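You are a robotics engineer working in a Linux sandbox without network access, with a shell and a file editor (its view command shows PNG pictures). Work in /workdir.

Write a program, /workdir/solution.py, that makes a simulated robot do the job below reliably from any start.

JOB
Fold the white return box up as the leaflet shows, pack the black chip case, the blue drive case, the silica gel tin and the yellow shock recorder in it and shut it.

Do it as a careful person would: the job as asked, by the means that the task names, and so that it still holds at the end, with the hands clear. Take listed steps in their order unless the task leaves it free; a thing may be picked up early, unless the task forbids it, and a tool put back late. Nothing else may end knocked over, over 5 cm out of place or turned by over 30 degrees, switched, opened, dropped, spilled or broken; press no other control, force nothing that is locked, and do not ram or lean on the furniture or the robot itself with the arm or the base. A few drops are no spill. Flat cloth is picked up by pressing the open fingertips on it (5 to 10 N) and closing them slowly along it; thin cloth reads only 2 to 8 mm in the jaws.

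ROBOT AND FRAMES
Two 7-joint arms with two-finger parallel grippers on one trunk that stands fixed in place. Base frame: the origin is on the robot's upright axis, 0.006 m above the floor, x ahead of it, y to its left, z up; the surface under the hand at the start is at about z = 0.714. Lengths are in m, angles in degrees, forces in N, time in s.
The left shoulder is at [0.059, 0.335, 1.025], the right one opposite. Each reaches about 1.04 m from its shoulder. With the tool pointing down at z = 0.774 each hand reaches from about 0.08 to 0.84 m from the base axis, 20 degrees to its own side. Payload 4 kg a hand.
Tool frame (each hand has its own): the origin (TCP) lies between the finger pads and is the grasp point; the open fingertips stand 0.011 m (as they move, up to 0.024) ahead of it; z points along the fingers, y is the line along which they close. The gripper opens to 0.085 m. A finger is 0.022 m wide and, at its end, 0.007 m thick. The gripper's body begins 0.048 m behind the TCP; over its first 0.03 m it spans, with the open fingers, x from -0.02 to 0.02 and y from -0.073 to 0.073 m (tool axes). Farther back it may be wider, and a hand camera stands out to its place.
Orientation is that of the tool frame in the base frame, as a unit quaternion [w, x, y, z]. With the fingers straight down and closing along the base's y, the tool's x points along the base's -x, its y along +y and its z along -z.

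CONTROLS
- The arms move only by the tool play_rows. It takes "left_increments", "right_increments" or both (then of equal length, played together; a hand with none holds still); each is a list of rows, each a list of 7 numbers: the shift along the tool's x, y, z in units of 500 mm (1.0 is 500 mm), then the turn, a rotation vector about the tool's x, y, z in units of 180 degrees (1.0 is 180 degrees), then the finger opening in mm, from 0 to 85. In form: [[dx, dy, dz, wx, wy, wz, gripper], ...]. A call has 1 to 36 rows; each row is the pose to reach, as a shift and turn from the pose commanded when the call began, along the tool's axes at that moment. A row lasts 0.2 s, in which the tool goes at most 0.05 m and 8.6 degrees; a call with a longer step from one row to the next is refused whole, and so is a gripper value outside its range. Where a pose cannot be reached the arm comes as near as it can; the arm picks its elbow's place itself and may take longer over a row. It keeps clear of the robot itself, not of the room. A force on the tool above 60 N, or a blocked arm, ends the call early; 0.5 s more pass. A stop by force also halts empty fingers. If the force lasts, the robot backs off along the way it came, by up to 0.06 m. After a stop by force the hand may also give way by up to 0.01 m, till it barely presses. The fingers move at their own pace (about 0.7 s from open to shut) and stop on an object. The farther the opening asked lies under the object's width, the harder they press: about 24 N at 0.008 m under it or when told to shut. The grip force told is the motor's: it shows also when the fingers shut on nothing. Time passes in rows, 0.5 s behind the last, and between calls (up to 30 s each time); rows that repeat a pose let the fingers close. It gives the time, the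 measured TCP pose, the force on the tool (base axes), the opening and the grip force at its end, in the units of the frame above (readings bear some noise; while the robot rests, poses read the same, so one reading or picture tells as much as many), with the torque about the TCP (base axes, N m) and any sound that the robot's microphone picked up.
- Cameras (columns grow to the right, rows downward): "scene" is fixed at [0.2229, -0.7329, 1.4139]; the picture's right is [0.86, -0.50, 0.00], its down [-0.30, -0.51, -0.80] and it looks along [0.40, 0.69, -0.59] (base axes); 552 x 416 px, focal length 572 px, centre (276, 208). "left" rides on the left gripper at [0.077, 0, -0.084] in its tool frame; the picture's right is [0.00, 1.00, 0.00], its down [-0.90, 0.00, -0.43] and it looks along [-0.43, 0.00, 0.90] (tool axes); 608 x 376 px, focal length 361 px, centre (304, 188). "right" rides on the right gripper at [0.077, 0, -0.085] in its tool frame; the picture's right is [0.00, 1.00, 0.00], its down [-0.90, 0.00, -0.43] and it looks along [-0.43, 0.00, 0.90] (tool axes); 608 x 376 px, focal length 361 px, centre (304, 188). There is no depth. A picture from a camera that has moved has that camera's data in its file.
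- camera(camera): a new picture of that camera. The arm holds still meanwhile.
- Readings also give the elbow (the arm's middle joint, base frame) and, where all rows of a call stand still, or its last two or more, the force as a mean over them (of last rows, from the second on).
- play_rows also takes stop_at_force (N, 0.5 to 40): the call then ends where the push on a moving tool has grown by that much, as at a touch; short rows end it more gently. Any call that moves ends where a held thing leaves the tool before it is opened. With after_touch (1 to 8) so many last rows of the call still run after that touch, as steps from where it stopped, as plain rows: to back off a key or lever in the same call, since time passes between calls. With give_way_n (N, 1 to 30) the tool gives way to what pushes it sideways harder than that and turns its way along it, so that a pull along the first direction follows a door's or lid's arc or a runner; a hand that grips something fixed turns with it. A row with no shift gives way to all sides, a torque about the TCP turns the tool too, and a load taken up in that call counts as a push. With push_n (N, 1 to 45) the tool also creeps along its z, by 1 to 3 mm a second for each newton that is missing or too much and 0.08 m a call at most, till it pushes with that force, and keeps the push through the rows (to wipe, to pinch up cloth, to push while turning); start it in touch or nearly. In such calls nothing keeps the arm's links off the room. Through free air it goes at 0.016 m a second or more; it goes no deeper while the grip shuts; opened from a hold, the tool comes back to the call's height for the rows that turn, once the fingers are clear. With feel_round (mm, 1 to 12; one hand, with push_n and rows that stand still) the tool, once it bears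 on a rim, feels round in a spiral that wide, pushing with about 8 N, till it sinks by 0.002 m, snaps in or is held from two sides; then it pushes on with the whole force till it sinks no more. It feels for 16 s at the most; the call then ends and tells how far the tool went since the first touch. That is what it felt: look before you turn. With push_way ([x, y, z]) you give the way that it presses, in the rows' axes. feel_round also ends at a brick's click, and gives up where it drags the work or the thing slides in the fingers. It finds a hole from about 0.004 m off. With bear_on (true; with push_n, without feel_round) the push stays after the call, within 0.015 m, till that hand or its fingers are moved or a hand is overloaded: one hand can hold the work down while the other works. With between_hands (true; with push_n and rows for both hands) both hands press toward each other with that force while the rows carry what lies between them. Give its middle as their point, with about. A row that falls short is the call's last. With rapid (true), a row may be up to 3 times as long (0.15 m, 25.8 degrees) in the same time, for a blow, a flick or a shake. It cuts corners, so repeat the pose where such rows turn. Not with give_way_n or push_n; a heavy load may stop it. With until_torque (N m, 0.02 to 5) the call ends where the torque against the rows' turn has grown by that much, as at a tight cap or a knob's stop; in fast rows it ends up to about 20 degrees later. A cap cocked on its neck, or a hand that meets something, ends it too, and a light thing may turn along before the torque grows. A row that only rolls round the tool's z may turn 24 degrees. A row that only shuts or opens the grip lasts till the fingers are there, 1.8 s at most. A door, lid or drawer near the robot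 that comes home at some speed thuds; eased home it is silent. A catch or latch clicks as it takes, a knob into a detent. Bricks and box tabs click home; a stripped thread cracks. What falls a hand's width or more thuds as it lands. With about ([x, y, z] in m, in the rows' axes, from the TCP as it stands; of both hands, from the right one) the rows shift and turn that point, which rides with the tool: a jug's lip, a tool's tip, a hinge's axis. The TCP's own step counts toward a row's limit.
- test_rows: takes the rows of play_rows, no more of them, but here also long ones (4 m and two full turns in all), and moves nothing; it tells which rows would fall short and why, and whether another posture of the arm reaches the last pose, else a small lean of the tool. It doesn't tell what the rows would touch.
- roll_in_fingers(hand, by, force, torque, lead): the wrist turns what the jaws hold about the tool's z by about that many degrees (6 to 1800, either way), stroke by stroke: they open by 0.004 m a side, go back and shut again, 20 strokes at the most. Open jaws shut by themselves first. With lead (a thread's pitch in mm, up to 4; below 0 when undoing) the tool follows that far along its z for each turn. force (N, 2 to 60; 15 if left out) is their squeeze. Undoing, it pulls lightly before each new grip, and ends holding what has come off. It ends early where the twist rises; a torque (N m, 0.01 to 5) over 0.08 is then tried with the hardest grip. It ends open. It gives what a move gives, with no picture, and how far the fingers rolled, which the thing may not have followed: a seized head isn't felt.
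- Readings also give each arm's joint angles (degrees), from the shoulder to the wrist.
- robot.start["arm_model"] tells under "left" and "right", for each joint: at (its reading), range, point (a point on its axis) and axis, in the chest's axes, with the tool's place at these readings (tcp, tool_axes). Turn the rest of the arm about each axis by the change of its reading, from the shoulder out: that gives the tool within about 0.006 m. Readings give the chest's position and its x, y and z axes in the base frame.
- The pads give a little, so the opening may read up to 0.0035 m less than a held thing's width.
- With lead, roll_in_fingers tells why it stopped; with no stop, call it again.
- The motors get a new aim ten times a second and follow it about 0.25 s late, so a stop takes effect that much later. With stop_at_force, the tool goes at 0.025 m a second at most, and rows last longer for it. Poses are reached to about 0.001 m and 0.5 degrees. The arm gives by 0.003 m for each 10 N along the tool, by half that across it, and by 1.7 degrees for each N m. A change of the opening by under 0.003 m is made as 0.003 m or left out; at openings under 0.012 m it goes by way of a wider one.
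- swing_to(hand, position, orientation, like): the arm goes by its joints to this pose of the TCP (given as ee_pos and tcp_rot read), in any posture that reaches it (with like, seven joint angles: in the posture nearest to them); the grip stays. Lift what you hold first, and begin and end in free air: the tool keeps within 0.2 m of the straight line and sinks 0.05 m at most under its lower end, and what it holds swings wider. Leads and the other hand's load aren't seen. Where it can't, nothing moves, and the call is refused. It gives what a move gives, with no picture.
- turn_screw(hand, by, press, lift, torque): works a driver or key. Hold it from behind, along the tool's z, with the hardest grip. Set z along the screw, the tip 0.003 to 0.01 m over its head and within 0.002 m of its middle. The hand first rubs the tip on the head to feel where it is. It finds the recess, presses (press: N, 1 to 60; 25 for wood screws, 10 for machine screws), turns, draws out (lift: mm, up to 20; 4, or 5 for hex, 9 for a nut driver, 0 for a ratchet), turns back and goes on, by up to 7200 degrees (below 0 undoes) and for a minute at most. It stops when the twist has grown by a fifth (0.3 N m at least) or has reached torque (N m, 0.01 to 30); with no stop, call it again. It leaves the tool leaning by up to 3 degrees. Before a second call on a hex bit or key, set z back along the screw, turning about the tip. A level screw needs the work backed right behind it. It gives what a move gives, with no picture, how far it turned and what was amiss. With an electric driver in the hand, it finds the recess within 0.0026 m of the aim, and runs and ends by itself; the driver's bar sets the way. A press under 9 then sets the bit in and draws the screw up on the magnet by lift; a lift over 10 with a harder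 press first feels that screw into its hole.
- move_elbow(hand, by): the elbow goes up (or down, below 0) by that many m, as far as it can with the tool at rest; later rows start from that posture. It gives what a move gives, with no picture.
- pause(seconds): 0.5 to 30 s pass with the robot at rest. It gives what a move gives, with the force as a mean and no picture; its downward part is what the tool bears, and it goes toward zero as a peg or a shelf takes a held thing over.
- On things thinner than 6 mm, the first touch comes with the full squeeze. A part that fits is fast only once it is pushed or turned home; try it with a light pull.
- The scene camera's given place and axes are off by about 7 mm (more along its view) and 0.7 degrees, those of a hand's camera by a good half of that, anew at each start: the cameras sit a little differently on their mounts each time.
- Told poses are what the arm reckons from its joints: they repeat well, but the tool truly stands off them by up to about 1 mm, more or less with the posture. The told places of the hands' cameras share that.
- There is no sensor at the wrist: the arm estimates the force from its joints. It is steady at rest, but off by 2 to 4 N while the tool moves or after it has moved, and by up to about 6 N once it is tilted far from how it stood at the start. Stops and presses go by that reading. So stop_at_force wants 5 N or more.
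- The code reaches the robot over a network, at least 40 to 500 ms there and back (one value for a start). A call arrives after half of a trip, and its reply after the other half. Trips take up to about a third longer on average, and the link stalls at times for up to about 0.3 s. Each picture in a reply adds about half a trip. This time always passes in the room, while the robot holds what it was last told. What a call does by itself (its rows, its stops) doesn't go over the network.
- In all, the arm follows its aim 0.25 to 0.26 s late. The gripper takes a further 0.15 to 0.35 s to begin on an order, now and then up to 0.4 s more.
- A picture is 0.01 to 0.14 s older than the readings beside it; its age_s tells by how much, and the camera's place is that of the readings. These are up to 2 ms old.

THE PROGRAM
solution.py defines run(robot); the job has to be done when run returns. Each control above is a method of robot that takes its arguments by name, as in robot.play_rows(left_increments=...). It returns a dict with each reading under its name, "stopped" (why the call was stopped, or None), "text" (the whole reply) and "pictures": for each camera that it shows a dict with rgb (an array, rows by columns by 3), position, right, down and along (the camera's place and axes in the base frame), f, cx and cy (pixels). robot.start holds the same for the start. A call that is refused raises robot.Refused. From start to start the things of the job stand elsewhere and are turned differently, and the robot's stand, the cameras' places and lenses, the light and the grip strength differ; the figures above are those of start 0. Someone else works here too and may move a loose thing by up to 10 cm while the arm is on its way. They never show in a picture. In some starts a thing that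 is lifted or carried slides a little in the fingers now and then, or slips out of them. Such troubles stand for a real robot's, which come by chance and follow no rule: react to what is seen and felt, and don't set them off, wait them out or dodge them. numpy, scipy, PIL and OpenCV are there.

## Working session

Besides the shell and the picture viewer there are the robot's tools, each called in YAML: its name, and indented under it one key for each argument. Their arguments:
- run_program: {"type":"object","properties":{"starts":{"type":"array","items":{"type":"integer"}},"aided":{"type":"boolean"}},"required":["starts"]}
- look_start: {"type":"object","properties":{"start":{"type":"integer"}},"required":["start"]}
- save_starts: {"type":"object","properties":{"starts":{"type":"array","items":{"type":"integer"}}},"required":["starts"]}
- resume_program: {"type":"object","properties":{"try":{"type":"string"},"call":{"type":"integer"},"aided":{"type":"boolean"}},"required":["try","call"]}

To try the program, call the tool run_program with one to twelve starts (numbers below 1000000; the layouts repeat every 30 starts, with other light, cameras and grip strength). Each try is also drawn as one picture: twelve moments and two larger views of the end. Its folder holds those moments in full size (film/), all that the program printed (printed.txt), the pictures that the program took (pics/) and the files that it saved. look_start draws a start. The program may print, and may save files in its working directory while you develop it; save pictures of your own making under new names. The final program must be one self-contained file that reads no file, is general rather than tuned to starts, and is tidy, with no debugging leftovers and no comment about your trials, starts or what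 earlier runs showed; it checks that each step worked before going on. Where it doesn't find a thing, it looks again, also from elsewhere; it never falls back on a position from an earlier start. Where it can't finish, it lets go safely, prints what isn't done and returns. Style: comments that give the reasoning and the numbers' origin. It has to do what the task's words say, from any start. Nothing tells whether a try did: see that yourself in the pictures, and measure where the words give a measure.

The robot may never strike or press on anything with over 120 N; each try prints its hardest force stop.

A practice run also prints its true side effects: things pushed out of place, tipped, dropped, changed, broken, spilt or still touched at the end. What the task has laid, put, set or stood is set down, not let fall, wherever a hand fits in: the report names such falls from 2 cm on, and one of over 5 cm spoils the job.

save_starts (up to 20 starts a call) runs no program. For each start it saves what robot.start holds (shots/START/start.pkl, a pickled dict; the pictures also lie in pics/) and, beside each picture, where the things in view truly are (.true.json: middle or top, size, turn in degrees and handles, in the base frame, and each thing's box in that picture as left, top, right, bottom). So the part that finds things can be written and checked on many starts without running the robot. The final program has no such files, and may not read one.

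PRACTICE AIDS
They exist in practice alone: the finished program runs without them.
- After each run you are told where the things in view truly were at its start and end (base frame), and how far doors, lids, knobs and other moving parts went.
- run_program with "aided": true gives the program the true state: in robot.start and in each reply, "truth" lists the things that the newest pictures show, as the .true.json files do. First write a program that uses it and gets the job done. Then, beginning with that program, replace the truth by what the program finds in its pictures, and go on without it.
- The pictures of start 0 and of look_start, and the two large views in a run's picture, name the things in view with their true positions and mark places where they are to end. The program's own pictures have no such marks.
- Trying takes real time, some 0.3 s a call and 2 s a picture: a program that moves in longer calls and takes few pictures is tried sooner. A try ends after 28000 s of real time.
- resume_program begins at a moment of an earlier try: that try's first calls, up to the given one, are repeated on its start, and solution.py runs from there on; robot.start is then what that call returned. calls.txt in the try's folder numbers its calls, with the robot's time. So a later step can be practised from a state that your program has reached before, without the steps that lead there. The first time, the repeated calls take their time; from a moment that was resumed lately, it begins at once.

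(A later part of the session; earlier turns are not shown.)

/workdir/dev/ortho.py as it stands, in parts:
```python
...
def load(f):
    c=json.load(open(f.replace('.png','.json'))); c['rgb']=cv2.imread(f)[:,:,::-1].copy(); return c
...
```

run_program:
  starts: [2,5,7,11,14,15,22,33]
  aided: true

```text
start 2: the program ran to its end; ended at 28 s after 19 calls; force stops 0; side effects: rb box is still touched; picture: runs/049_start2/film.png
truly, at the start (base frame, m): white return box middle [0.455, 0.093, 0.725], turned -108.0 degrees; black chip case middle [0.319, -0.086, 0.732], turned 50.0 degrees; white return box inside top [0.457, 0.093, 0.726], turned -108.0 degrees; blue drive case middle [0.407, -0.105, 0.732], turned 33.0 degrees; silica gel tin middle [0.521, -0.13, 0.732], turned -87.0 degrees; yellow shock recorder middle [0.585, -0.141, 0.732], turned -95.0 degrees; white return box left side middle [0.493, 0.214, 0.725], turned to 0.0 degrees (shut 90.0, open 0.0); white return box left back ear middle [0.6, 0.18, 0.725], turned to 0.0 degrees (shut 90.0, open 0.0); white return box back wall middle [0.562, 0.059, 0.725], turned to -0.0 degrees (shut 90.0, open 0.0); folded blue t-shirt middle [0.436, -0.342, 0.753], turned -99.0 degrees; white return box left front ear middle [0.386, 0.248, 0.725], turned to -0.0 degrees (shut 90.0, open 0.0); white return box front wall middle [0.348, 0.127, 0.725], turned to -0.0 degrees (shut 90.0, open 0.0); folded blue t-shirt middle [0.454, -0.34, 0.733], turned -101.0 degrees; white return box left lid wing middle [0.702, 0.137, 0.725], turned to 0.0 degrees (shut 90.0, open 0.0); white return box wall top middle [0.32, 0.136, 0.725], turned to -0.0 degrees (shut 90.0, open 0.0); white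 return box lid middle [0.664, 0.027, 0.725], turned to 0.0 degrees (shut 90.0, open 0.0)
truly, at the end (base frame, m): white return box middle [0.455, 0.093, 0.725], turned -108.0 degrees; black chip case middle [0.319, -0.086, 0.732], turned 50.0 degrees; white return box inside top [0.456, 0.093, 0.726], turned -108.0 degrees; blue drive case middle [0.407, -0.105, 0.732], turned 33.0 degrees; silica gel tin middle [0.521, -0.13, 0.732], turned -87.0 degrees; yellow shock recorder middle [0.585, -0.141, 0.732], turned -95.0 degrees; white return box left side middle [0.493, 0.214, 0.725], turned to 0.0 degrees (shut 90.0, open 0.0); white return box front wall middle [0.348, 0.127, 0.725], turned to 0.0 degrees (shut 90.0, open 0.0); white return box back wall middle [0.562, 0.059, 0.725], turned to 0.0 degrees (shut 90.0, open 0.0); white return box wall top middle [0.32, 0.136, 0.725], turned to -0.0 degrees (shut 90.0, open 0.0); white return box left front ear middle [0.386, 0.248, 0.725], turned to 0.0 degrees (shut 90.0, open 0.0); white return box right side middle [0.416, -0.028, 0.725], turned to 0.0 degrees (shut 90.0, open 0.0); white return box inner wall middle [0.293, 0.144, 0.725], turned to -0.0 degrees (shut 90.0, open 0.0); white return box right front ear middle [0.309, 0.006, 0.725], turned to 0.0 degrees (shut 90.0, open 0.0); white return box right back ear middle [0.523, -0.062, 0.725], turned to 0.0 degrees (shut 90.0, open 0.0); white return box lid middle [0.664, 0.027, 0.725], turned to -0.0 degrees (shut 90.0, open 0.0)
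truly, parts that move: white return box left side turns from 90 (shut) to 0 (open) degrees: 0 at the start, 0 to 0 on the way, 0 at the end; white return box left back ear turns from 90 (shut) to 0 (open) degrees: 0 at the start, 0 to 0 on the way, 0 at the end; white return box back wall turns from 90 (shut) to 0 (open) degrees: -0 at the start, -0 to -0 on the way, 0 at the end; white return box left front ear turns from 90 (shut) to 0 (open) degrees: -0 at the start, -0 to -0 on the way, 0 at the end; white return box front wall turns from 90 (shut) to 0 (open) degrees: -0 at the start, -0 to -0 on the way, 0 at the end; white return box left lid wing turns from 90 (shut) to 0 (open) degrees: 0 at the start, 0 to 0 on the way, 0 at the end; white return box wall top turns from 90 (shut) to 0 (open) degrees: -0 at the start, -0 to -0 on the way, -0 at the end; white return box lid turns from 90 (shut) to 0 (open) degrees: 0 at the start, 0 to 0 on the way, -0 at the end

start 5: the program ran to its end; ended at 25 s after 20 calls; force stops 0; side effects: rb box is still touched; picture: runs/049_start5/film.png
truly, at the start (base frame, m): white return box middle [0.5, 0.042, 0.715], turned -35.0 degrees; black chip case middle [0.585, -0.192, 0.722], turned -80.0 degrees; white return box inside top [0.501, 0.044, 0.716], turned -35.0 degrees; blue drive case middle [0.666, -0.093, 0.722], turned -62.0 degrees; silica gel tin middle [0.781, -0.054, 0.722], turned -138.0 degrees; yellow shock recorder middle [0.785, 0.101, 0.722], turned 10.0 degrees; white return box back wall middle [0.565, 0.134, 0.715], turned to -0.0 degrees (shut 90.0, open 0.0); white return box left back ear middle [0.461, 0.207, 0.715], turned to 0.0 degrees (shut 90.0, open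 0.0); white return box right front ear middle [0.539, -0.123, 0.715], turned to -0.0 degrees (shut 90.0, open 0.0); white return box lid middle [0.626, 0.222, 0.715], turned to -0.0 degrees (shut 90.0, open 0.0); white return box left lid wing middle [0.533, 0.292, 0.715], turned to 0.0 degrees (shut 90.0, open 0.0); white return box left side middle [0.396, 0.116, 0.715], turned to 0.0 degrees (shut 90.0, open 0.0); white return box inner wall middle [0.402, -0.096, 0.715], turned to -0.0 degrees (shut 90.0, open 0.0); white return box wall top middle [0.419, -0.073, 0.715], turned to -0.0 degrees (shut 90.0, open 0.0); white return box right back ear middle [0.668, 0.06, 0.715], turned to 0.0 degrees (shut 90.0, open 0.0); white return box front wall middle [0.435, -0.049, 0.715], turned to -0.0 degrees (shut 90.0, open 0.0)
truly, at the end (base frame, m): white return box middle [0.5, 0.042, 0.715], turned -35.0 degrees; black chip case middle [0.585, -0.192, 0.722], turned -80.0 degrees; white return box inside top [0.501, 0.044, 0.716], turned -35.0 degrees; blue drive case middle [0.666, -0.093, 0.722], turned -62.0 degrees; silica gel tin middle [0.781, -0.054, 0.722], turned -138.0 degrees; yellow shock recorder middle [0.785, 0.101, 0.722], turned 10.0 degrees; white return box left side middle [0.396, 0.116, 0.715], turned to 0.0 degrees (shut 90.0, open 0.0); white return box front wall middle [0.435, -0.049, 0.715], turned to 0.0 degrees (shut 90.0, open 0.0); white return box back wall middle [0.565, 0.134, 0.715], turned to 0.0 degrees (shut 90.0, open 0.0); white return box wall top middle [0.419, -0.073, 0.715], turned to -0.0 degrees (shut 90.0, open 0.0); white return box left front ear middle [0.331, 0.024, 0.715], turned to 0.0 degrees (shut 90.0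, open 0.0); white return box left back ear middle [0.461, 0.207, 0.715], turned to 0.0 degrees (shut 90.0, open 0.0); white return box right side middle [0.604, -0.031, 0.715], turned to 0.0 degrees (shut 90.0, open 0.0); white return box inner wall middle [0.402, -0.096, 0.715], turned to -0.0 degrees (shut 90.0, open 0.0); white return box right front ear middle [0.539, -0.123, 0.715], turned to 0.0 degrees (shut 90.0, open 0.0); white return box right back ear middle [0.668, 0.06, 0.715], turned to 0.0 degrees (shut 90.0, open 0.0)
truly, parts that move: white return box back wall turns from 90 (shut) to 0 (open) degrees: -0 at the start, -0 to -0 on the way, 0 at the end; white return box left back ear turns from 90 (shut) to 0 (open) degrees: 0 at the start, 0 to 0 on the way, 0 at the end; white return box right front ear turns from 90 (shut) to 0 (open) degrees: -0 at the start, -0 to -0 on the way, 0 at the end; white return box lid turns from 90 (shut) to 0 (open) degrees: -0 at the start, -0 to -0 on the way, -0 at the end; white return box left lid wing turns from 90 (shut) to 0 (open) degrees: 0 at the start, 0 to 0 on the way, 0 at the end; white return box left side turns from 90 (shut) to 0 (open) degrees: 0 at the start, 0 to 0 on the way, 0 at the end; white return box inner wall turns from 90 (shut) to 0 (open) degrees: -0 at the start, -0 to -0 on the way, -0 at the end; white return box wall top turns from 90 (shut) to 0 (open) degrees: -0 at the start, -0 to -0 on the way, -0 at the end

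start 7: the program ran to its end; ended at 30 s after 18 calls; force stops 0; side effects: rb box is still touched; picture: runs/049_start7/film.png
truly, at the start (base frame, m): white return box middle [0.472, -0.026, 0.712], turned -88.0 degrees; black chip case middle [0.285, -0.227, 0.719], turned 82.0 degrees; white return box inside top [0.474, -0.026, 0.713], turned -88.0 degrees; blue drive case middle [0.394, -0.236, 0.719], turned -150.0 degrees; silica gel tin middle [0.53, -0.228, 0.719], turned -90.0 degrees; yellow shock recorder middle [0.636, -0.23, 0.719], turned 154.0 degrees; folded blue t-shirt middle [0.446, -0.462, 0.74], turned -92.0 degrees; folded blue t-shirt middle [0.464, -0.458, 0.719], turned -95.0 degrees; white return box front wall middle [0.36, -0.03, 0.712], turned to -0.0 degrees (shut 90.0, open 0.0); white return box wall top middle [0.331, -0.031, 0.712], turned to -0.0 degrees (shut 90.0, open 0.0); white return box inner wall middle [0.302, -0.032, 0.712], turned to -0.0 degrees (shut 90.0, open 0.0); white return box left front ear middle [0.355, 0.097, 0.712], turned to -0.0 degrees (shut 90.0, open 0.0); white return box left side middle [0.467, 0.101, 0.712], turned to 0.0 degrees (shut 90.0, open 0.0); white return box right front ear middle [0.364, -0.157, 0.712], turned to -0.0 degrees (shut 90.0, open 0.0); return box leaflet middle [0.807, -0.439, 0.843], turned -96.0 degrees; white return box right side middle [0.476, -0.153, 0.712], turned to 0.0 degrees (shut 90.0, open 0.0)
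truly, at the end (base frame, m): white return box middle [0.471, -0.026, 0.712], turned -88.0 degrees; black chip case middle [0.285, -0.227, 0.719], turned 82.0 degrees; white return box inside top [0.473, -0.025, 0.713], turned -88.0 degrees; blue drive case middle [0.394, -0.236, 0.719], turned -150.0 degrees; silica gel tin middle [0.53, -0.228, 0.719], turned -90.0 degrees; yellow shock recorder middle [0.636, -0.23, 0.719], turned 154.0 degrees; white return box left side middle [0.467, 0.102, 0.712], turned to 0.0 degrees (shut 90.0, open 0.0); white return box back wall middle [0.583, -0.022, 0.712], turned to 0.0 degrees (shut 90.0, open 0.0); white return box front wall middle [0.359, -0.029, 0.712], turned to 0.0 degrees (shut 90.0, open 0.0); white return box wall top middle [0.33, -0.03, 0.712], turned to -0.0 degrees (shut 90.0, open 0.0); white return box left back ear middle [0.578, 0.105, 0.712], turned to 0.0 degrees (shut 90.0, open 0.0); white return box left front ear middle [0.354, 0.097, 0.712], turned to 0.0 degrees (shut 90.0, open 0.0); white return box right side middle [0.476, -0.153, 0.712], turned to 0.0 degrees (shut 90.0, open 0.0); white return box inner wall middle [0.302, -0.031, 0.712], turned to -0.0 degrees (shut 90.0, open 0.0); white return box right back ear middle [0.587, -0.149, 0.712], turned to 0.0 degrees (shut 90.0, open 0.0); white return box right front ear middle [0.363, -0.156, 0.712], turned to 0.0 degrees (shut 90.0, open 0.0)
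truly, parts that move: white return box front wall turns from 90 (shut) to 0 (open) degrees: -0 at the start, -0 to -0 on the way, 0 at the end; white return box wall top turns from 90 (shut) to 0 (open) degrees: -0 at the start, -0 to -0 on the way, -0 at the end; white return box inner wall turns from 90 (shut) to 0 (open) degrees: -0 at the start, -0 to -0 on the way, -0 at the end; white return box left front ear turns from 90 (shut) to 0 (open) degrees: -0 at the start, -0 to -0 on the way, 0 at the end; white return box left side turns from 90 (shut) to 0 (open) degrees: 0 at the start, 0 to 0 on the way, 0 at the end; white return box right front ear turns from 90 (shut) to 0 (open) degrees: -0 at the start, -0 to -0 on the way, 0 at the end; white return box right side turns from 90 (shut) to 0 (open) degrees: 0 at the start, 0 to 0 on the way, 0 at the end; white return box right back ear turns from 90 (shut) to 0 (open) degrees: 0 at the start, 0 to 0 on the way, 0 at the end

start 11: the program ran to its end; ended at 26 s after 19 calls; force stops 0; side effects: rb box is still touched; picture: runs/049_start11/film.png
truly, at the start (base frame, m): white return box middle [0.575, 0.105, 0.715], turned -64.0 degrees; black chip case middle [0.363, -0.136, 0.722], turned 87.0 degrees; white return box inside top [0.577, 0.106, 0.716], turned -64.0 degrees; blue drive case middle [0.374, -0.063, 0.722], turned -150.0 degrees; silica gel tin middle [0.616, -0.093, 0.722], turned -57.0 degrees; yellow shock recorder middle [0.734, -0.123, 0.722], turned 150.0 degrees; white return box left side middle [0.52, 0.22, 0.715], turned to 0.0 degrees (shut 90.0, open 0.0); white return box left front ear middle [0.418, 0.17, 0.715], turned to -0.0 degrees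 (shut 90.0, open 0.0); white return box left back ear middle [0.62, 0.268, 0.715], turned to 0.0 degrees (shut 90.0, open 0.0); folded blue t-shirt middle [0.564, -0.355, 0.743], turned -90.0 degrees; white return box front wall middle [0.474, 0.056, 0.715], turned to -0.0 degrees (shut 90.0, open 0.0); white return box wall top middle [0.448, 0.044, 0.715], turned to -0.0 degrees (shut 90.0, open 0.0); white return box back wall middle [0.676, 0.154, 0.715], turned to -0.0 degrees (shut 90.0, open 0.0); folded blue t-shirt middle [0.581, -0.35, 0.722], turned -92.0 degrees; white return box inner wall middle [0.423, 0.031, 0.715], turned to -0.0 degrees (shut 90.0, open 0.0); white return box left lid wing middle [0.724, 0.307, 0.715], turned to 0.0 degrees (shut 90.0, open 0.0)
truly, at the end (base frame, m): white return box middle [0.572, 0.107, 0.715], turned -64.0 degrees; black chip case middle [0.363, -0.136, 0.722], turned 87.0 degrees; white return box inside top [0.574, 0.108, 0.716], turned -64.0 degrees; blue drive case middle [0.374, -0.063, 0.722], turned -150.0 degrees; silica gel tin middle [0.616, -0.093, 0.722], turned -57.0 degrees; yellow shock recorder middle [0.734, -0.123, 0.722], turned 150.0 degrees; white return box left side middle [0.517, 0.222, 0.715], turned to 0.0 degrees (shut 90.0, open 0.0); white return box back wall middle [0.673, 0.156, 0.715], turned to 0.0 degrees (shut 90.0, open 0.0); white return box front wall middle [0.471, 0.058, 0.715], turned to 0.0 degrees (shut 90.0, open 0.0); white return box left back ear middle [0.618, 0.27, 0.715], turned to 0.0 degrees (shut 90.0, open 0.0); white return box wall top middle [0.445, 0.046, 0.715], turned to -0.0 degrees (shut 90.0, open 0.0); white return box left front ear middle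 [0.416, 0.173, 0.715], turned to 0.0 degrees (shut 90.0, open 0.0); white return box right side middle [0.627, -0.008, 0.715], turned to 0.0 degrees (shut 90.0, open 0.0); white return box inner wall middle [0.419, 0.033, 0.715], turned to -0.0 degrees (shut 90.0, open 0.0); white return box right back ear middle [0.728, 0.041, 0.715], turned to 0.0 degrees (shut 90.0, open 0.0); white return box right front ear middle [0.526, -0.056, 0.715], turned to 0.0 degrees (shut 90.0, open 0.0)
truly, parts that move: white return box left side turns from 90 (shut) to 0 (open) degrees: 0 at the start, 0 to 0 on the way, 0 at the end; white return box left front ear turns from 90 (shut) to 0 (open) degrees: -0 at the start, -0 to -0 on the way, 0 at the end; white return box left back ear turns from 90 (shut) to 0 (open) degrees: 0 at the start, 0 to 0 on the way, 0 at the end; white return box front wall turns from 90 (shut) to 0 (open) degrees: -0 at the start, -0 to -0 on the way, 0 at the end; white return box wall top turns from 90 (shut) to 0 (open) degrees: -0 at the start, -0 to -0 on the way, -0 at the end; white return box back wall turns from 90 (shut) to 0 (open) degrees: -0 at the start, -0 to -0 on the way, 0 at the end; white return box inner wall turns from 90 (shut) to 0 (open) degrees: -0 at the start, -0 to -0 on the way, -0 at the end; white return box left lid wing turns from 90 (shut) to 0 (open) degrees: 0 at the start, 0 to 0 on the way, 0 at the end

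start 14: the program ran to its end; ended at 26 s after 19 calls; force stops 0; side effects: rb box is still touched; picture: runs/049_start14/film.png
truly, at the start (base frame, m): white return box middle [0.39, 0.091, 0.726], turned -100.0 degrees; black chip case middle [0.361, -0.172, 0.733], turned 110.0 degrees; white return box inside top [0.391, 0.091, 0.727], turned -100.0 degrees; blue drive case middle [0.597, -0.115, 0.733], turned 171.0 degrees; silica gel tin middle [0.699, -0.074, 0.733], turned -60.0 degrees; yellow shock recorder middle [0.474, -0.137, 0.733], turned 74.0 degrees; folded blue t-shirt middle [0.586, -0.352, 0.754], turned -76.0 degrees; folded blue t-shirt middle [0.601, -0.344, 0.733], turned -78.0 degrees; white return box right back ear middle [0.477, -0.053, 0.726], turned to 0.0 degrees (shut 90.0, open 0.0); white return box right lid wing middle [0.588, -0.063, 0.726], turned to 0.0 degrees (shut 90.0, open 0.0); white return box left back ear middle [0.522, 0.197, 0.726], turned to 0.0 degrees (shut 90.0, open 0.0); white return box right side middle [0.367, -0.034, 0.726], turned to 0.0 degrees (shut 90.0, open 0.0); white return box left side middle [0.412, 0.217, 0.726], turned to 0.0 degrees (shut 90.0, open 0.0); white return box back wall middle [0.5, 0.072, 0.726], turned to 0.0 degrees (shut 90.0, open 0.0); white return box left lid wing middle [0.629, 0.167, 0.726], turned to 0.0 degrees (shut 90.0, open 0.0); white return box lid middle [0.605, 0.053, 0.726], turned to -0.0 degrees (shut 90.0, open 0.0)
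truly, at the end (base frame, m): white return box middle [0.388, 0.092, 0.726], turned -100.0 degrees; black chip case middle [0.361, -0.172, 0.733], turned 110.0 degrees; white return box inside top [0.39, 0.092, 0.727], turned -100.0 degrees; blue drive case middle [0.597, -0.115, 0.733], turned 171.0 degrees; silica gel tin middle [0.699, -0.074, 0.733], turned -60.0 degrees; yellow shock recorder middle [0.474, -0.137, 0.733], turned 74.0 degrees; white return box left side middle [0.411, 0.217, 0.726], turned to 0.0 degrees (shut 90.0, open 0.0); white return box front wall middle [0.278, 0.112, 0.726], turned to 0.0 degrees (shut 90.0, open 0.0); white return box back wall middle [0.499, 0.072, 0.726], turned to 0.0 degrees (shut 90.0, open 0.0); white return box wall top middle [0.249, 0.117, 0.726], turned to -0.0 degrees (shut 90.0, open 0.0); white return box left front ear middle [0.3, 0.237, 0.726], turned to 0.0 degrees (shut 90.0, open 0.0); white return box right side middle [0.366, -0.033, 0.726], turned to 0.0 degrees (shut 90.0, open 0.0); white return box inner wall middle [0.222, 0.122, 0.726], turned to -0.0 degrees (shut 90.0, open 0.0); white return box right front ear middle [0.255, -0.013, 0.726], turned to 0.0 degrees (shut 90.0, open 0.0); white return box right back ear middle [0.476, -0.052, 0.726], turned to 0.0 degrees (shut 90.0, open 0.0); white return box lid middle [0.604, 0.054, 0.726], turned to -0.0 degrees (shut 90.0, open 0.0)
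truly, parts that move: white return box right back ear turns from 90 (shut) to 0 (open) degrees: 0 at the start, 0 to 0 on the way, 0 at the end; white return box right lid wing turns from 90 (shut) to 0 (open) degrees: 0 at the start, 0 to 0 on the way, 0 at the end; white return box left back ear turns from 90 (shut) to 0 (open) degrees: 0 at the start, 0 to 0 on the way, 0 at the end; white return box right side turns from 90 (shut) to 0 (open) degrees: 0 at the start, 0 to 0 on the way, 0 at the end; white return box left side turns from 90 (shut) to 0 (open) degrees: 0 at the start, 0 to 0 on the way, 0 at the end; white return box back wall turns from 90 (shut) to 0 (open) degrees: 0 at the start, 0 to 0 on the way, 0 at the end; white return box left lid wing turns from 90 (shut) to 0 (open) degrees: 0 at the start, 0 to 0 on the way, 0 at the end; white return box lid turns from 90 (shut) to 0 (open) degrees: -0 at the start, -0 to -0 on the way, -0 at the end

start 15: the program ran to its end; ended at 29 s after 20 calls; force stops 0; side effects: rb box is still touched; picture: runs/049_start15/film.png
truly, at the start (base frame, m): white return box middle [0.623, 0.098, 0.726], turned -24.0 degrees; black chip case middle [0.659, -0.163, 0.733], turned -38.0 degrees; white return box inside top [0.624, 0.099, 0.728], turned -24.0 degrees; blue drive case middle [0.745, -0.102, 0.733], turned -124.0 degrees; silica gel tin middle [0.789, -0.023, 0.733], turned -11.0 degrees; yellow shock recorder middle [0.835, 0.063, 0.734], turned -149.0 degrees; white return box left back ear middle [0.553, 0.252, 0.726], turned to 0.0 degrees (shut 90.0, open 0.0); white return box left side middle [0.507, 0.15, 0.726], turned to 0.0 degrees (shut 90.0, open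 0.0); white return box left lid wing middle [0.608, 0.349, 0.726], turned to 0.0 degrees (shut 90.0, open 0.0); white return box back wall middle [0.669, 0.2, 0.726], turned to -0.0 degrees (shut 90.0, open 0.0); white return box left front ear middle [0.461, 0.047, 0.726], turned to -0.0 degrees (shut 90.0, open 0.0); white return box lid middle [0.713, 0.298, 0.726], turned to 0.0 degrees (shut 90.0, open 0.0); white return box inner wall middle [0.553, -0.057, 0.726], turned to -0.0 degrees (shut 90.0, open 0.0); white return box front wall middle [0.577, -0.005, 0.726], turned to -0.0 degrees (shut 90.0, open 0.0); white return box wall top middle [0.565, -0.031, 0.726], turned to -0.0 degrees (shut 90.0, open 0.0); white return box right front ear middle [0.693, -0.057, 0.726], turned to -0.0 degrees (shut 90.0, open 0.0)
truly, at the end (base frame, m): white return box middle [0.623, 0.097, 0.726], turned -24.0 degrees; black chip case middle [0.659, -0.163, 0.733], turned -38.0 degrees; white return box inside top [0.624, 0.099, 0.728], turned -24.0 degrees; blue drive case middle [0.745, -0.102, 0.733], turned -124.0 degrees; silica gel tin middle [0.789, -0.023, 0.733], turned -11.0 degrees; yellow shock recorder middle [0.835, 0.063, 0.734], turned -149.0 degrees; white return box left side middle [0.507, 0.15, 0.726], turned to 0.0 degrees (shut 90.0, open 0.0); white return box front wall middle [0.577, -0.005, 0.726], turned to 0.0 degrees (shut 90.0, open 0.0); white return box back wall middle [0.669, 0.2, 0.726], turned to 0.0 degrees (shut 90.0, open 0.0); white return box wall top middle [0.565, -0.031, 0.726], turned to -0.0 degrees (shut 90.0, open 0.0); white return box left front ear middle [0.461, 0.047, 0.726], turned to 0.0 degrees (shut 90.0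, open 0.0); white return box left back ear middle [0.553, 0.251, 0.726], turned to 0.0 degrees (shut 90.0, open 0.0); white return box right side middle [0.739, 0.045, 0.726], turned to 0.0 degrees (shut 90.0, open 0.0); white return box inner wall middle [0.553, -0.057, 0.726], turned to -0.0 degrees (shut 90.0, open 0.0); white return box right front ear middle [0.692, -0.058, 0.726], turned to 0.0 degrees (shut 90.0, open 0.0); white return box right back ear middle [0.785, 0.147, 0.726], turned to 0.0 degrees (shut 90.0, open 0.0)
truly, parts that move: white return box left back ear turns from 90 (shut) to 0 (open) degrees: 0 at the start, 0 to 0 on the way, 0 at the end; white return box left side turns from 90 (shut) to 0 (open) degrees: 0 at the start, 0 to 0 on the way, 0 at the end; white return box left lid wing turns from 90 (shut) to 0 (open) degrees: 0 at the start, 0 to 0 on the way, 0 at the end; white return box back wall turns from 90 (shut) to 0 (open) degrees: -0 at the start, -0 to -0 on the way, 0 at the end; white return box left front ear turns from 90 (shut) to 0 (open) degrees: -0 at the start, -0 to -0 on the way, 0 at the end; white return box lid turns from 90 (shut) to 0 (open) degrees: 0 at the start, 0 to 0 on the way, 0 at the end; white return box inner wall turns from 90 (shut) to 0 (open) degrees: -0 at the start, -0 to -0 on the way, -0 at the end; white return box front wall turns from 90 (shut) to 0 (open) degrees: -0 at the start, -0 to -0 on the way, 0 at the end

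start 22: the program ran to its end; ended at 35 s after 19 calls; force stops 0; side effects: rb box is still touched; picture: runs/049_start22/film.png
truly, at the start (base frame, m): white return box middle [0.4, 0.24, 0.714], turned -66.0 degrees; black chip case middle [0.457, 0.031, 0.721], turned -63.0 degrees; white return box inside top [0.402, 0.241, 0.715], turned -66.0 degrees; blue drive case middle [0.717, 0.155, 0.721], turned 107.0 degrees; silica gel tin middle [0.541, 0.065, 0.721], turned 43.0 degrees; yellow shock recorder middle [0.65, 0.11, 0.721], turned -58.0 degrees; white return box left lid wing middle [0.557, 0.437, 0.714], turned to 0.0 degrees (shut 90.0, open 0.0); white return box left back ear middle [0.451, 0.401, 0.714], turned to 0.0 degrees (shut 90.0, open 0.0); white return box lid middle [0.601, 0.328, 0.714], turned to 0.0 degrees (shut 90.0, open 0.0); white return box lid flap middle [0.695, 0.369, 0.714], turned to 0.0 degrees (shut 90.0, open 0.0); white return box back wall middle [0.503, 0.285, 0.714], turned to -0.0 degrees (shut 90.0, open 0.0); white return box left side middle [0.349, 0.357, 0.714], turned to 0.0 degrees (shut 90.0, open 0.0); white return box right front ear middle [0.348, 0.079, 0.714], turned to -0.0 degrees (shut 90.0, open 0.0); white return box right lid wing middle [0.651, 0.223, 0.714], turned to 0.0 degrees (shut 90.0, open 0.0); white return box right side middle [0.451, 0.124, 0.714], turned to 0.0 degrees (shut 90.0, open 0.0); folded blue t-shirt middle [0.6, -0.161, 0.742], turned -74.0 degrees
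truly, at the end (base frame, m): white return box middle [0.399, 0.24, 0.714], turned -66.0 degrees; black chip case middle [0.457, 0.031, 0.721], turned -63.0 degrees; white return box inside top [0.4, 0.241, 0.715], turned -66.0 degrees; blue drive case middle [0.717, 0.155, 0.721], turned 107.0 degrees; silica gel tin middle [0.541, 0.065, 0.721], turned 43.0 degrees; yellow shock recorder middle [0.65, 0.11, 0.721], turned -58.0 degrees; white return box left side middle [0.348, 0.357, 0.714], turned to 0.0 degrees (shut 90.0, open 0.0); white return box front wall middle [0.296, 0.195, 0.714], turned to 0.0 degrees (shut 90.0, open 0.0); white return box back wall middle [0.502, 0.285, 0.714], turned to 0.0 degrees (shut 90.0, open 0.0); white return box left back ear middle [0.45, 0.402, 0.714], turned to 0.0 degrees (shut 90.0, open 0.0); white return box wall top middle [0.269, 0.184, 0.714], turned to -0.0 degrees (shut 90.0, open 0.0); white return box left front ear middle [0.245, 0.312, 0.714], turned to 0.0 degrees (shut 90.0, open 0.0); white return box right side middle [0.45, 0.124, 0.714], turned to 0.0 degrees (shut 90.0, open 0.0); white return box inner wall middle [0.243, 0.172, 0.714], turned to -0.0 degrees (shut 90.0, open 0.0); white return box right back ear middle [0.552, 0.169, 0.714], turned to 0.0 degrees (shut 90.0, open 0.0); white return box right front ear middle [0.347, 0.079, 0.714], turned to 0.0 degrees (shut 90.0, open 0.0)
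truly, parts that move: white return box left lid wing turns from 90 (shut) to 0 (open) degrees: 0 at the start, 0 to 0 on the way, 0 at the end; white return box left back ear turns from 90 (shut) to 0 (open) degrees: 0 at the start, 0 to 0 on the way, 0 at the end; white return box lid turns from 90 (shut) to 0 (open) degrees: 0 at the start, 0 to 0 on the way, 0 at the end; white return box lid flap turns from 90 (shut) to 0 (open) degrees: 0 at the start, 0 to 0 on the way, 0 at the end; white return box back wall turns from 90 (shut) to 0 (open) degrees: -0 at the start, -0 to -0 on the way, 0 at the end; white return box left side turns from 90 (shut) to 0 (open) degrees: 0 at the start, 0 to 0 on the way, 0 at the end; white return box right front ear turns from 90 (shut) to 0 (open) degrees: -0 at the start, -0 to -0 on the way, 0 at the end; white return box right lid wing turns from 90 (shut) to 0 (open) degrees: 0 at the start, 0 to 0 on the way, 0 at the end

start 33: the program ran to its end; ended at 34 s after 19 calls; force stops 0; side effects: rb box is still touched; picture: runs/049_start33/film.png
truly, at the start (base frame, m): white return box middle [0.45, 0.243, 0.724], turned -100.0 degrees; black chip case middle [0.288, -0.021, 0.731], turned 115.0 degrees; white return box inside top [0.452, 0.243, 0.726], turned -100.0 degrees; blue drive case middle [0.377, 0.02, 0.731], turned 119.0 degrees; silica gel tin middle [0.462, 0.034, 0.731], turned -180.0 degrees; yellow shock recorder middle [0.628, 0.002, 0.732], turned -127.0 degrees; white return box left back ear middle [0.581, 0.35, 0.724], turned to 0.0 degrees (shut 90.0, open 0.0); white return box left side middle [0.471, 0.369, 0.724], turned to 0.0 degrees (shut 90.0, open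 0.0); folded blue t-shirt middle [0.462, -0.238, 0.752], turned -85.0 degrees; white return box left lid wing middle [0.689, 0.321, 0.724], turned to 0.0 degrees (shut 90.0, open 0.0); folded blue t-shirt middle [0.479, -0.232, 0.732], turned -88.0 degrees; white return box back wall middle [0.561, 0.224, 0.724], turned to -0.0 degrees (shut 90.0, open 0.0); white return box left front ear middle [0.36, 0.387, 0.724], turned to -0.0 degrees (shut 90.0, open 0.0); white return box lid middle [0.666, 0.207, 0.724], turned to 0.0 degrees (shut 90.0, open 0.0); return box leaflet middle [0.808, -0.206, 0.855], turned -86.0 degrees; white return box right back ear middle [0.539, 0.099, 0.724], turned to 0.0 degrees (shut 90.0, open 0.0)
truly, at the end (base frame, m): white return box middle [0.448, 0.243, 0.724], turned -100.0 degrees; black chip case middle [0.288, -0.021, 0.731], turned 115.0 degrees; white return box inside top [0.45, 0.243, 0.726], turned -100.0 degrees; blue drive case middle [0.377, 0.02, 0.731], turned 119.0 degrees; silica gel tin middle [0.462, 0.034, 0.731], turned -180.0 degrees; yellow shock recorder middle [0.628, 0.002, 0.732], turned -127.0 degrees; white return box left side middle [0.469, 0.368, 0.724], turned to 0.0 degrees (shut 90.0, open 0.0); white return box back wall middle [0.559, 0.224, 0.724], turned to 0.0 degrees (shut 90.0, open 0.0); white return box front wall middle [0.337, 0.262, 0.724], turned to 0.0 degrees (shut 90.0, open 0.0); white return box left back ear middle [0.579, 0.35, 0.724], turned to 0.0 degrees (shut 90.0, open 0.0); white return box wall top middle [0.309, 0.266, 0.724], turned to -0.0 degrees (shut 90.0, open 0.0); white return box left front ear middle [0.358, 0.387, 0.724], turned to 0.0 degrees (shut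 90.0, open 0.0); white return box right side middle [0.427, 0.118, 0.724], turned to 0.0 degrees (shut 90.0, open 0.0); white return box inner wall middle [0.281, 0.271, 0.724], turned to -0.0 degrees (shut 90.0, open 0.0); white return box right back ear middle [0.537, 0.099, 0.724], turned to 0.0 degrees (shut 90.0, open 0.0); white return box right front ear middle [0.316, 0.136, 0.724], turned to 0.0 degrees (shut 90.0, open 0.0)
truly, parts that move: white return box left back ear turns from 90 (shut) to 0 (open) degrees: 0 at the start, 0 to 0 on the way, 0 at the end; white return box left side turns from 90 (shut) to 0 (open) degrees: 0 at the start, 0 to 0 on the way, 0 at the end; white return box left lid wing turns from 90 (shut) to 0 (open) degrees: 0 at the start, 0 to 0 on the way, 0 at the end; white return box back wall turns from 90 (shut) to 0 (open) degrees: -0 at the start, -0 to -0 on the way, 0 at the end; white return box left front ear turns from 90 (shut) to 0 (open) degrees: -0 at the start, -0 to -0 on the way, 0 at the end; white return box lid turns from 90 (shut) to 0 (open) degrees: 0 at the start, 0 to 0 on the way, 0 at the end; white return box right back ear turns from 90 (shut) to 0 (open) degrees: 0 at the start, 0 to 0 on the way, 0 at the end; white return box right lid wing turns from 90 (shut) to 0 (open) degrees: 0 at the start, 0 to 0 on the way, 0 at the end
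```

```bash
cd /workdir; cut -c1-700 runs/049_start7/log.txt; for s in 2 5 11 14 15 22 33; do echo "$s: $(head -2 runs/049_start$s/log.txt | tr '\n' ' ' | cut -c1-150)"; grep hold runs/049_start$s/log.txt | sed -n '1p;$p' | cut -c1-60; done; python3 - <<'E'
import pickle,numpy as np,cv2
rows=[]
for s in (2,5,14,15):
    D=pickle.load(open(f'runs/049_start{s}/data.pkl','rb'))
    rows.append(np.hstack([cv2.resize(list(D[i]['pictures'].values())[0]['rgb'],None,fx=.8,fy=.8,interpolation=cv2.INTER_AREA) for i in (1,2,5)]))
cv2.imwrite('tmp/m.png',np.vstack(rows)[...,::-1])
E
```

```text
3.7 [-36.3, 32.2, -60.0, 61.2, 3.7, 93.2, 73.1] None
14.5 [-21.7, 32.9, -61.2, 60.6, 7.3, 88.1, 58.9] None
18s  l:[-0.0 118.6 170.1] F[2 -1 0] g85 r:[1.1 -119.2 169.6] F[1 0 0] g85 box[0 0 2]2/0  
[14.5, 32.9, -23.6, 92.3, 14.7, 58.0, -43.0]
[11.0, 24.5, -22.3, 107.7, 21.5, 42.5, -45.7]
{'stopped': None, 'text': 'left hand would fall short: row 4 (row 4: joint 4 at its end (1 is at the shoulder); short by 0.491 m and 59.0 degrees; no clear posture reaches the last pose from here)', 'left hand would fall short': 'row 4 (row 4: joint 4 at its end (1 is at the shoulder); short by 0.491 m and 59.0 degrees; no clear posture reaches the last pose from here)', 'truth': [{'name': 'white return box', 'centre': [0.472, -0.026, 0.712], 'size': [0.203, 0.173, 0.003], 'yaw': -88.0, 'tilt': 0, 'foot_top_z': [0.71, 0.713]}, {'name': 'black chip case', 'centre': [0.285, -0.227, 0.719], 'size': [0.051, 0.051, 0.017], 'yaw': 82.0, 'tilt': 0, 'foot_top_z': [0.71, 0.727]}, {'name': 'white retu
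{'stopped': None, 'text': 'every row is in reach', 'every row is in reach': '', 'truth': [{'name': 'white return box', 'centre': [0.472, -0.026, 0.712], 'size': [0.203, 0.173, 0.003], 'yaw': -88.0, 'tilt': 0, 'foot_top_z': [0.71, 0.713]}, {'name': 'black chip case', 'centre': [0.285, -0.227, 0.719], 'size': [0.051, 0.051, 0.017], 'yaw': 82.0, 'tilt': 0, 'foot_top_z': [0.71, 0.727]}, {'name': 'white return box inside', 'top': [0.474, -0.026, 0.713], 'size': [0.176, 0.136], 'yaw': -88.0}, {'name': 'blue drive case', 'centre': [0.394, -0.236, 0.719], 'size': [0.068, 0.032, 0.017], 'yaw': -150.0, 'tilt': 0, 'foot_top_z': [0.71, 0.727]}, {'name': 'silica gel tin', 'centre': [0.53, -0.228, 0.719],
{'stopped': None, 'text': 'left hand would fall short: row 4, 5 (row 4: the arm would meet the other arm; short by 0.029 m and 0.0 degrees; no clear posture reaches the last pose from here; it does with the tool turned by [-11.0, 11.0, 0.0] degrees about the base axes)', 'left hand would fall short': 'row 4, 5 (row 4: the arm would meet the other arm; short by 0.029 m and 0.0 degrees; no clear posture reaches the last pose from here; it does with the tool turned by [-11.0, 11.0, 0.0] degrees about the base axes)', 'truth': [{'name': 'white return box', 'centre': [0.472, -0.026, 0.712], 'size': [0.203, 0.173, 0.003], 'yaw': -88.0, 'tilt': 0, 'foot_top_z': [0.71, 0.713]}, {'name': 'black chip 
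20s  r:[-48.4 -249.7 169.8] F[1 2 -0] g85  
24s  l:[-0.3 24.0 18.3] F[-0 -1 0] g0 box[0 0 2]0/0  
25s hold l:[0.3 22.9 6.6] F[-4 3 22] g0  
26s hold l:[0.0 23.3 7.0] F[1 -3 9] g0  
28s  l:[0.2 23.2 18.5] F[1 0 -2] g0 box[-1 0 2]0/0  
29s hold l:[0.0 23.5 6.5] F[-2 6 21] g0  
30s hold l:[0.1 23.5 6.5] F[-1 5 27] g0  
2: 4.3 [-36.2, 32.1, -60.0, 61.3, 3.9, 93.1, 73.1] None 9.2 [-21.7, 32.5, -60.4, 61.0, 6.6, 87.7, 59.5] None 
22s hold l:[-0.4 23.0 7.0] F[-5 2 23] g0  
28s hold l:[-0.5 23.5 6.8] F[-3 5 32] g0  
5: 4.0 [-36.1, 32.2, -60.0, 61.1, 4.0, 93.3, 72.8] None 9.0 [-21.6, 32.7, -60.7, 60.7, 6.8, 88.0, 59.5] None 
18s hold l:[-1.1 23.8 6.1] F[0 8 22] g0  
25s hold l:[-1.2 24.0 6.4] F[-1 7 33] g0  
11: 4.5 [-35.8, 31.9, -58.8, 61.1, 3.0, 93.4, 73.5] None 9.4 [-21.4, 32.4, -60.0, 60.7, 6.4, 87.9, 59.4] None 
20s hold l:[1.7 24.6 7.1] F[-6 6 24] g0  
26s hold l:[2.4 25.0 7.2] F[-1 4 27] g0  
14: 4.5 [-36.0, 31.7, -59.0, 61.4, 3.1, 93.0, 73.3] None 9.4 [-21.7, 32.5, -60.8, 61.0, 7.0, 87.7, 59.4] None 
20s hold l:[-2.0 24.8 6.3] F[-4 3 26] g0  
26s hold l:[-2.1 23.6 6.2] F[-0 2 31] g0  
15: 4.6 [-36.2, 31.9, -59.7, 61.5, 3.7, 93.0, 73.1] None 9.8 [-21.5, 32.4, -60.2, 60.9, 6.6, 87.6, 59.6] None 
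21s hold l:[-2.6 24.4 6.5] F[-3 7 18] g0  
28s hold l:[-2.7 24.8 6.5] F[-4 6 28] g0  
22: 11.6 [-36.4, 31.8, -59.6, 61.5, 3.3, 92.9, 73.1] None 16.3 [-21.8, 32.9, -61.5, 60.8, 7.5, 88.0, 58.9] None 
28s hold l:[-1.0 26.1 6.6] F[-2 1 33] g0  
35s hold l:[-0.6 26.0 6.5] F[2 3 28] g0  
33: 11.9 [-35.8, 31.8, -59.0, 61.2, 3.2, 93.2, 73.2] None 16.9 [-21.5, 32.6, -60.6, 60.8, 6.9, 87.9, 59.3] None 
28s hold l:[0.4 24.4 6.2] F[-5 -0 29] g0  
34s hold l:[0.7 23.7 6.1] F[-0 2 29] g0  
```

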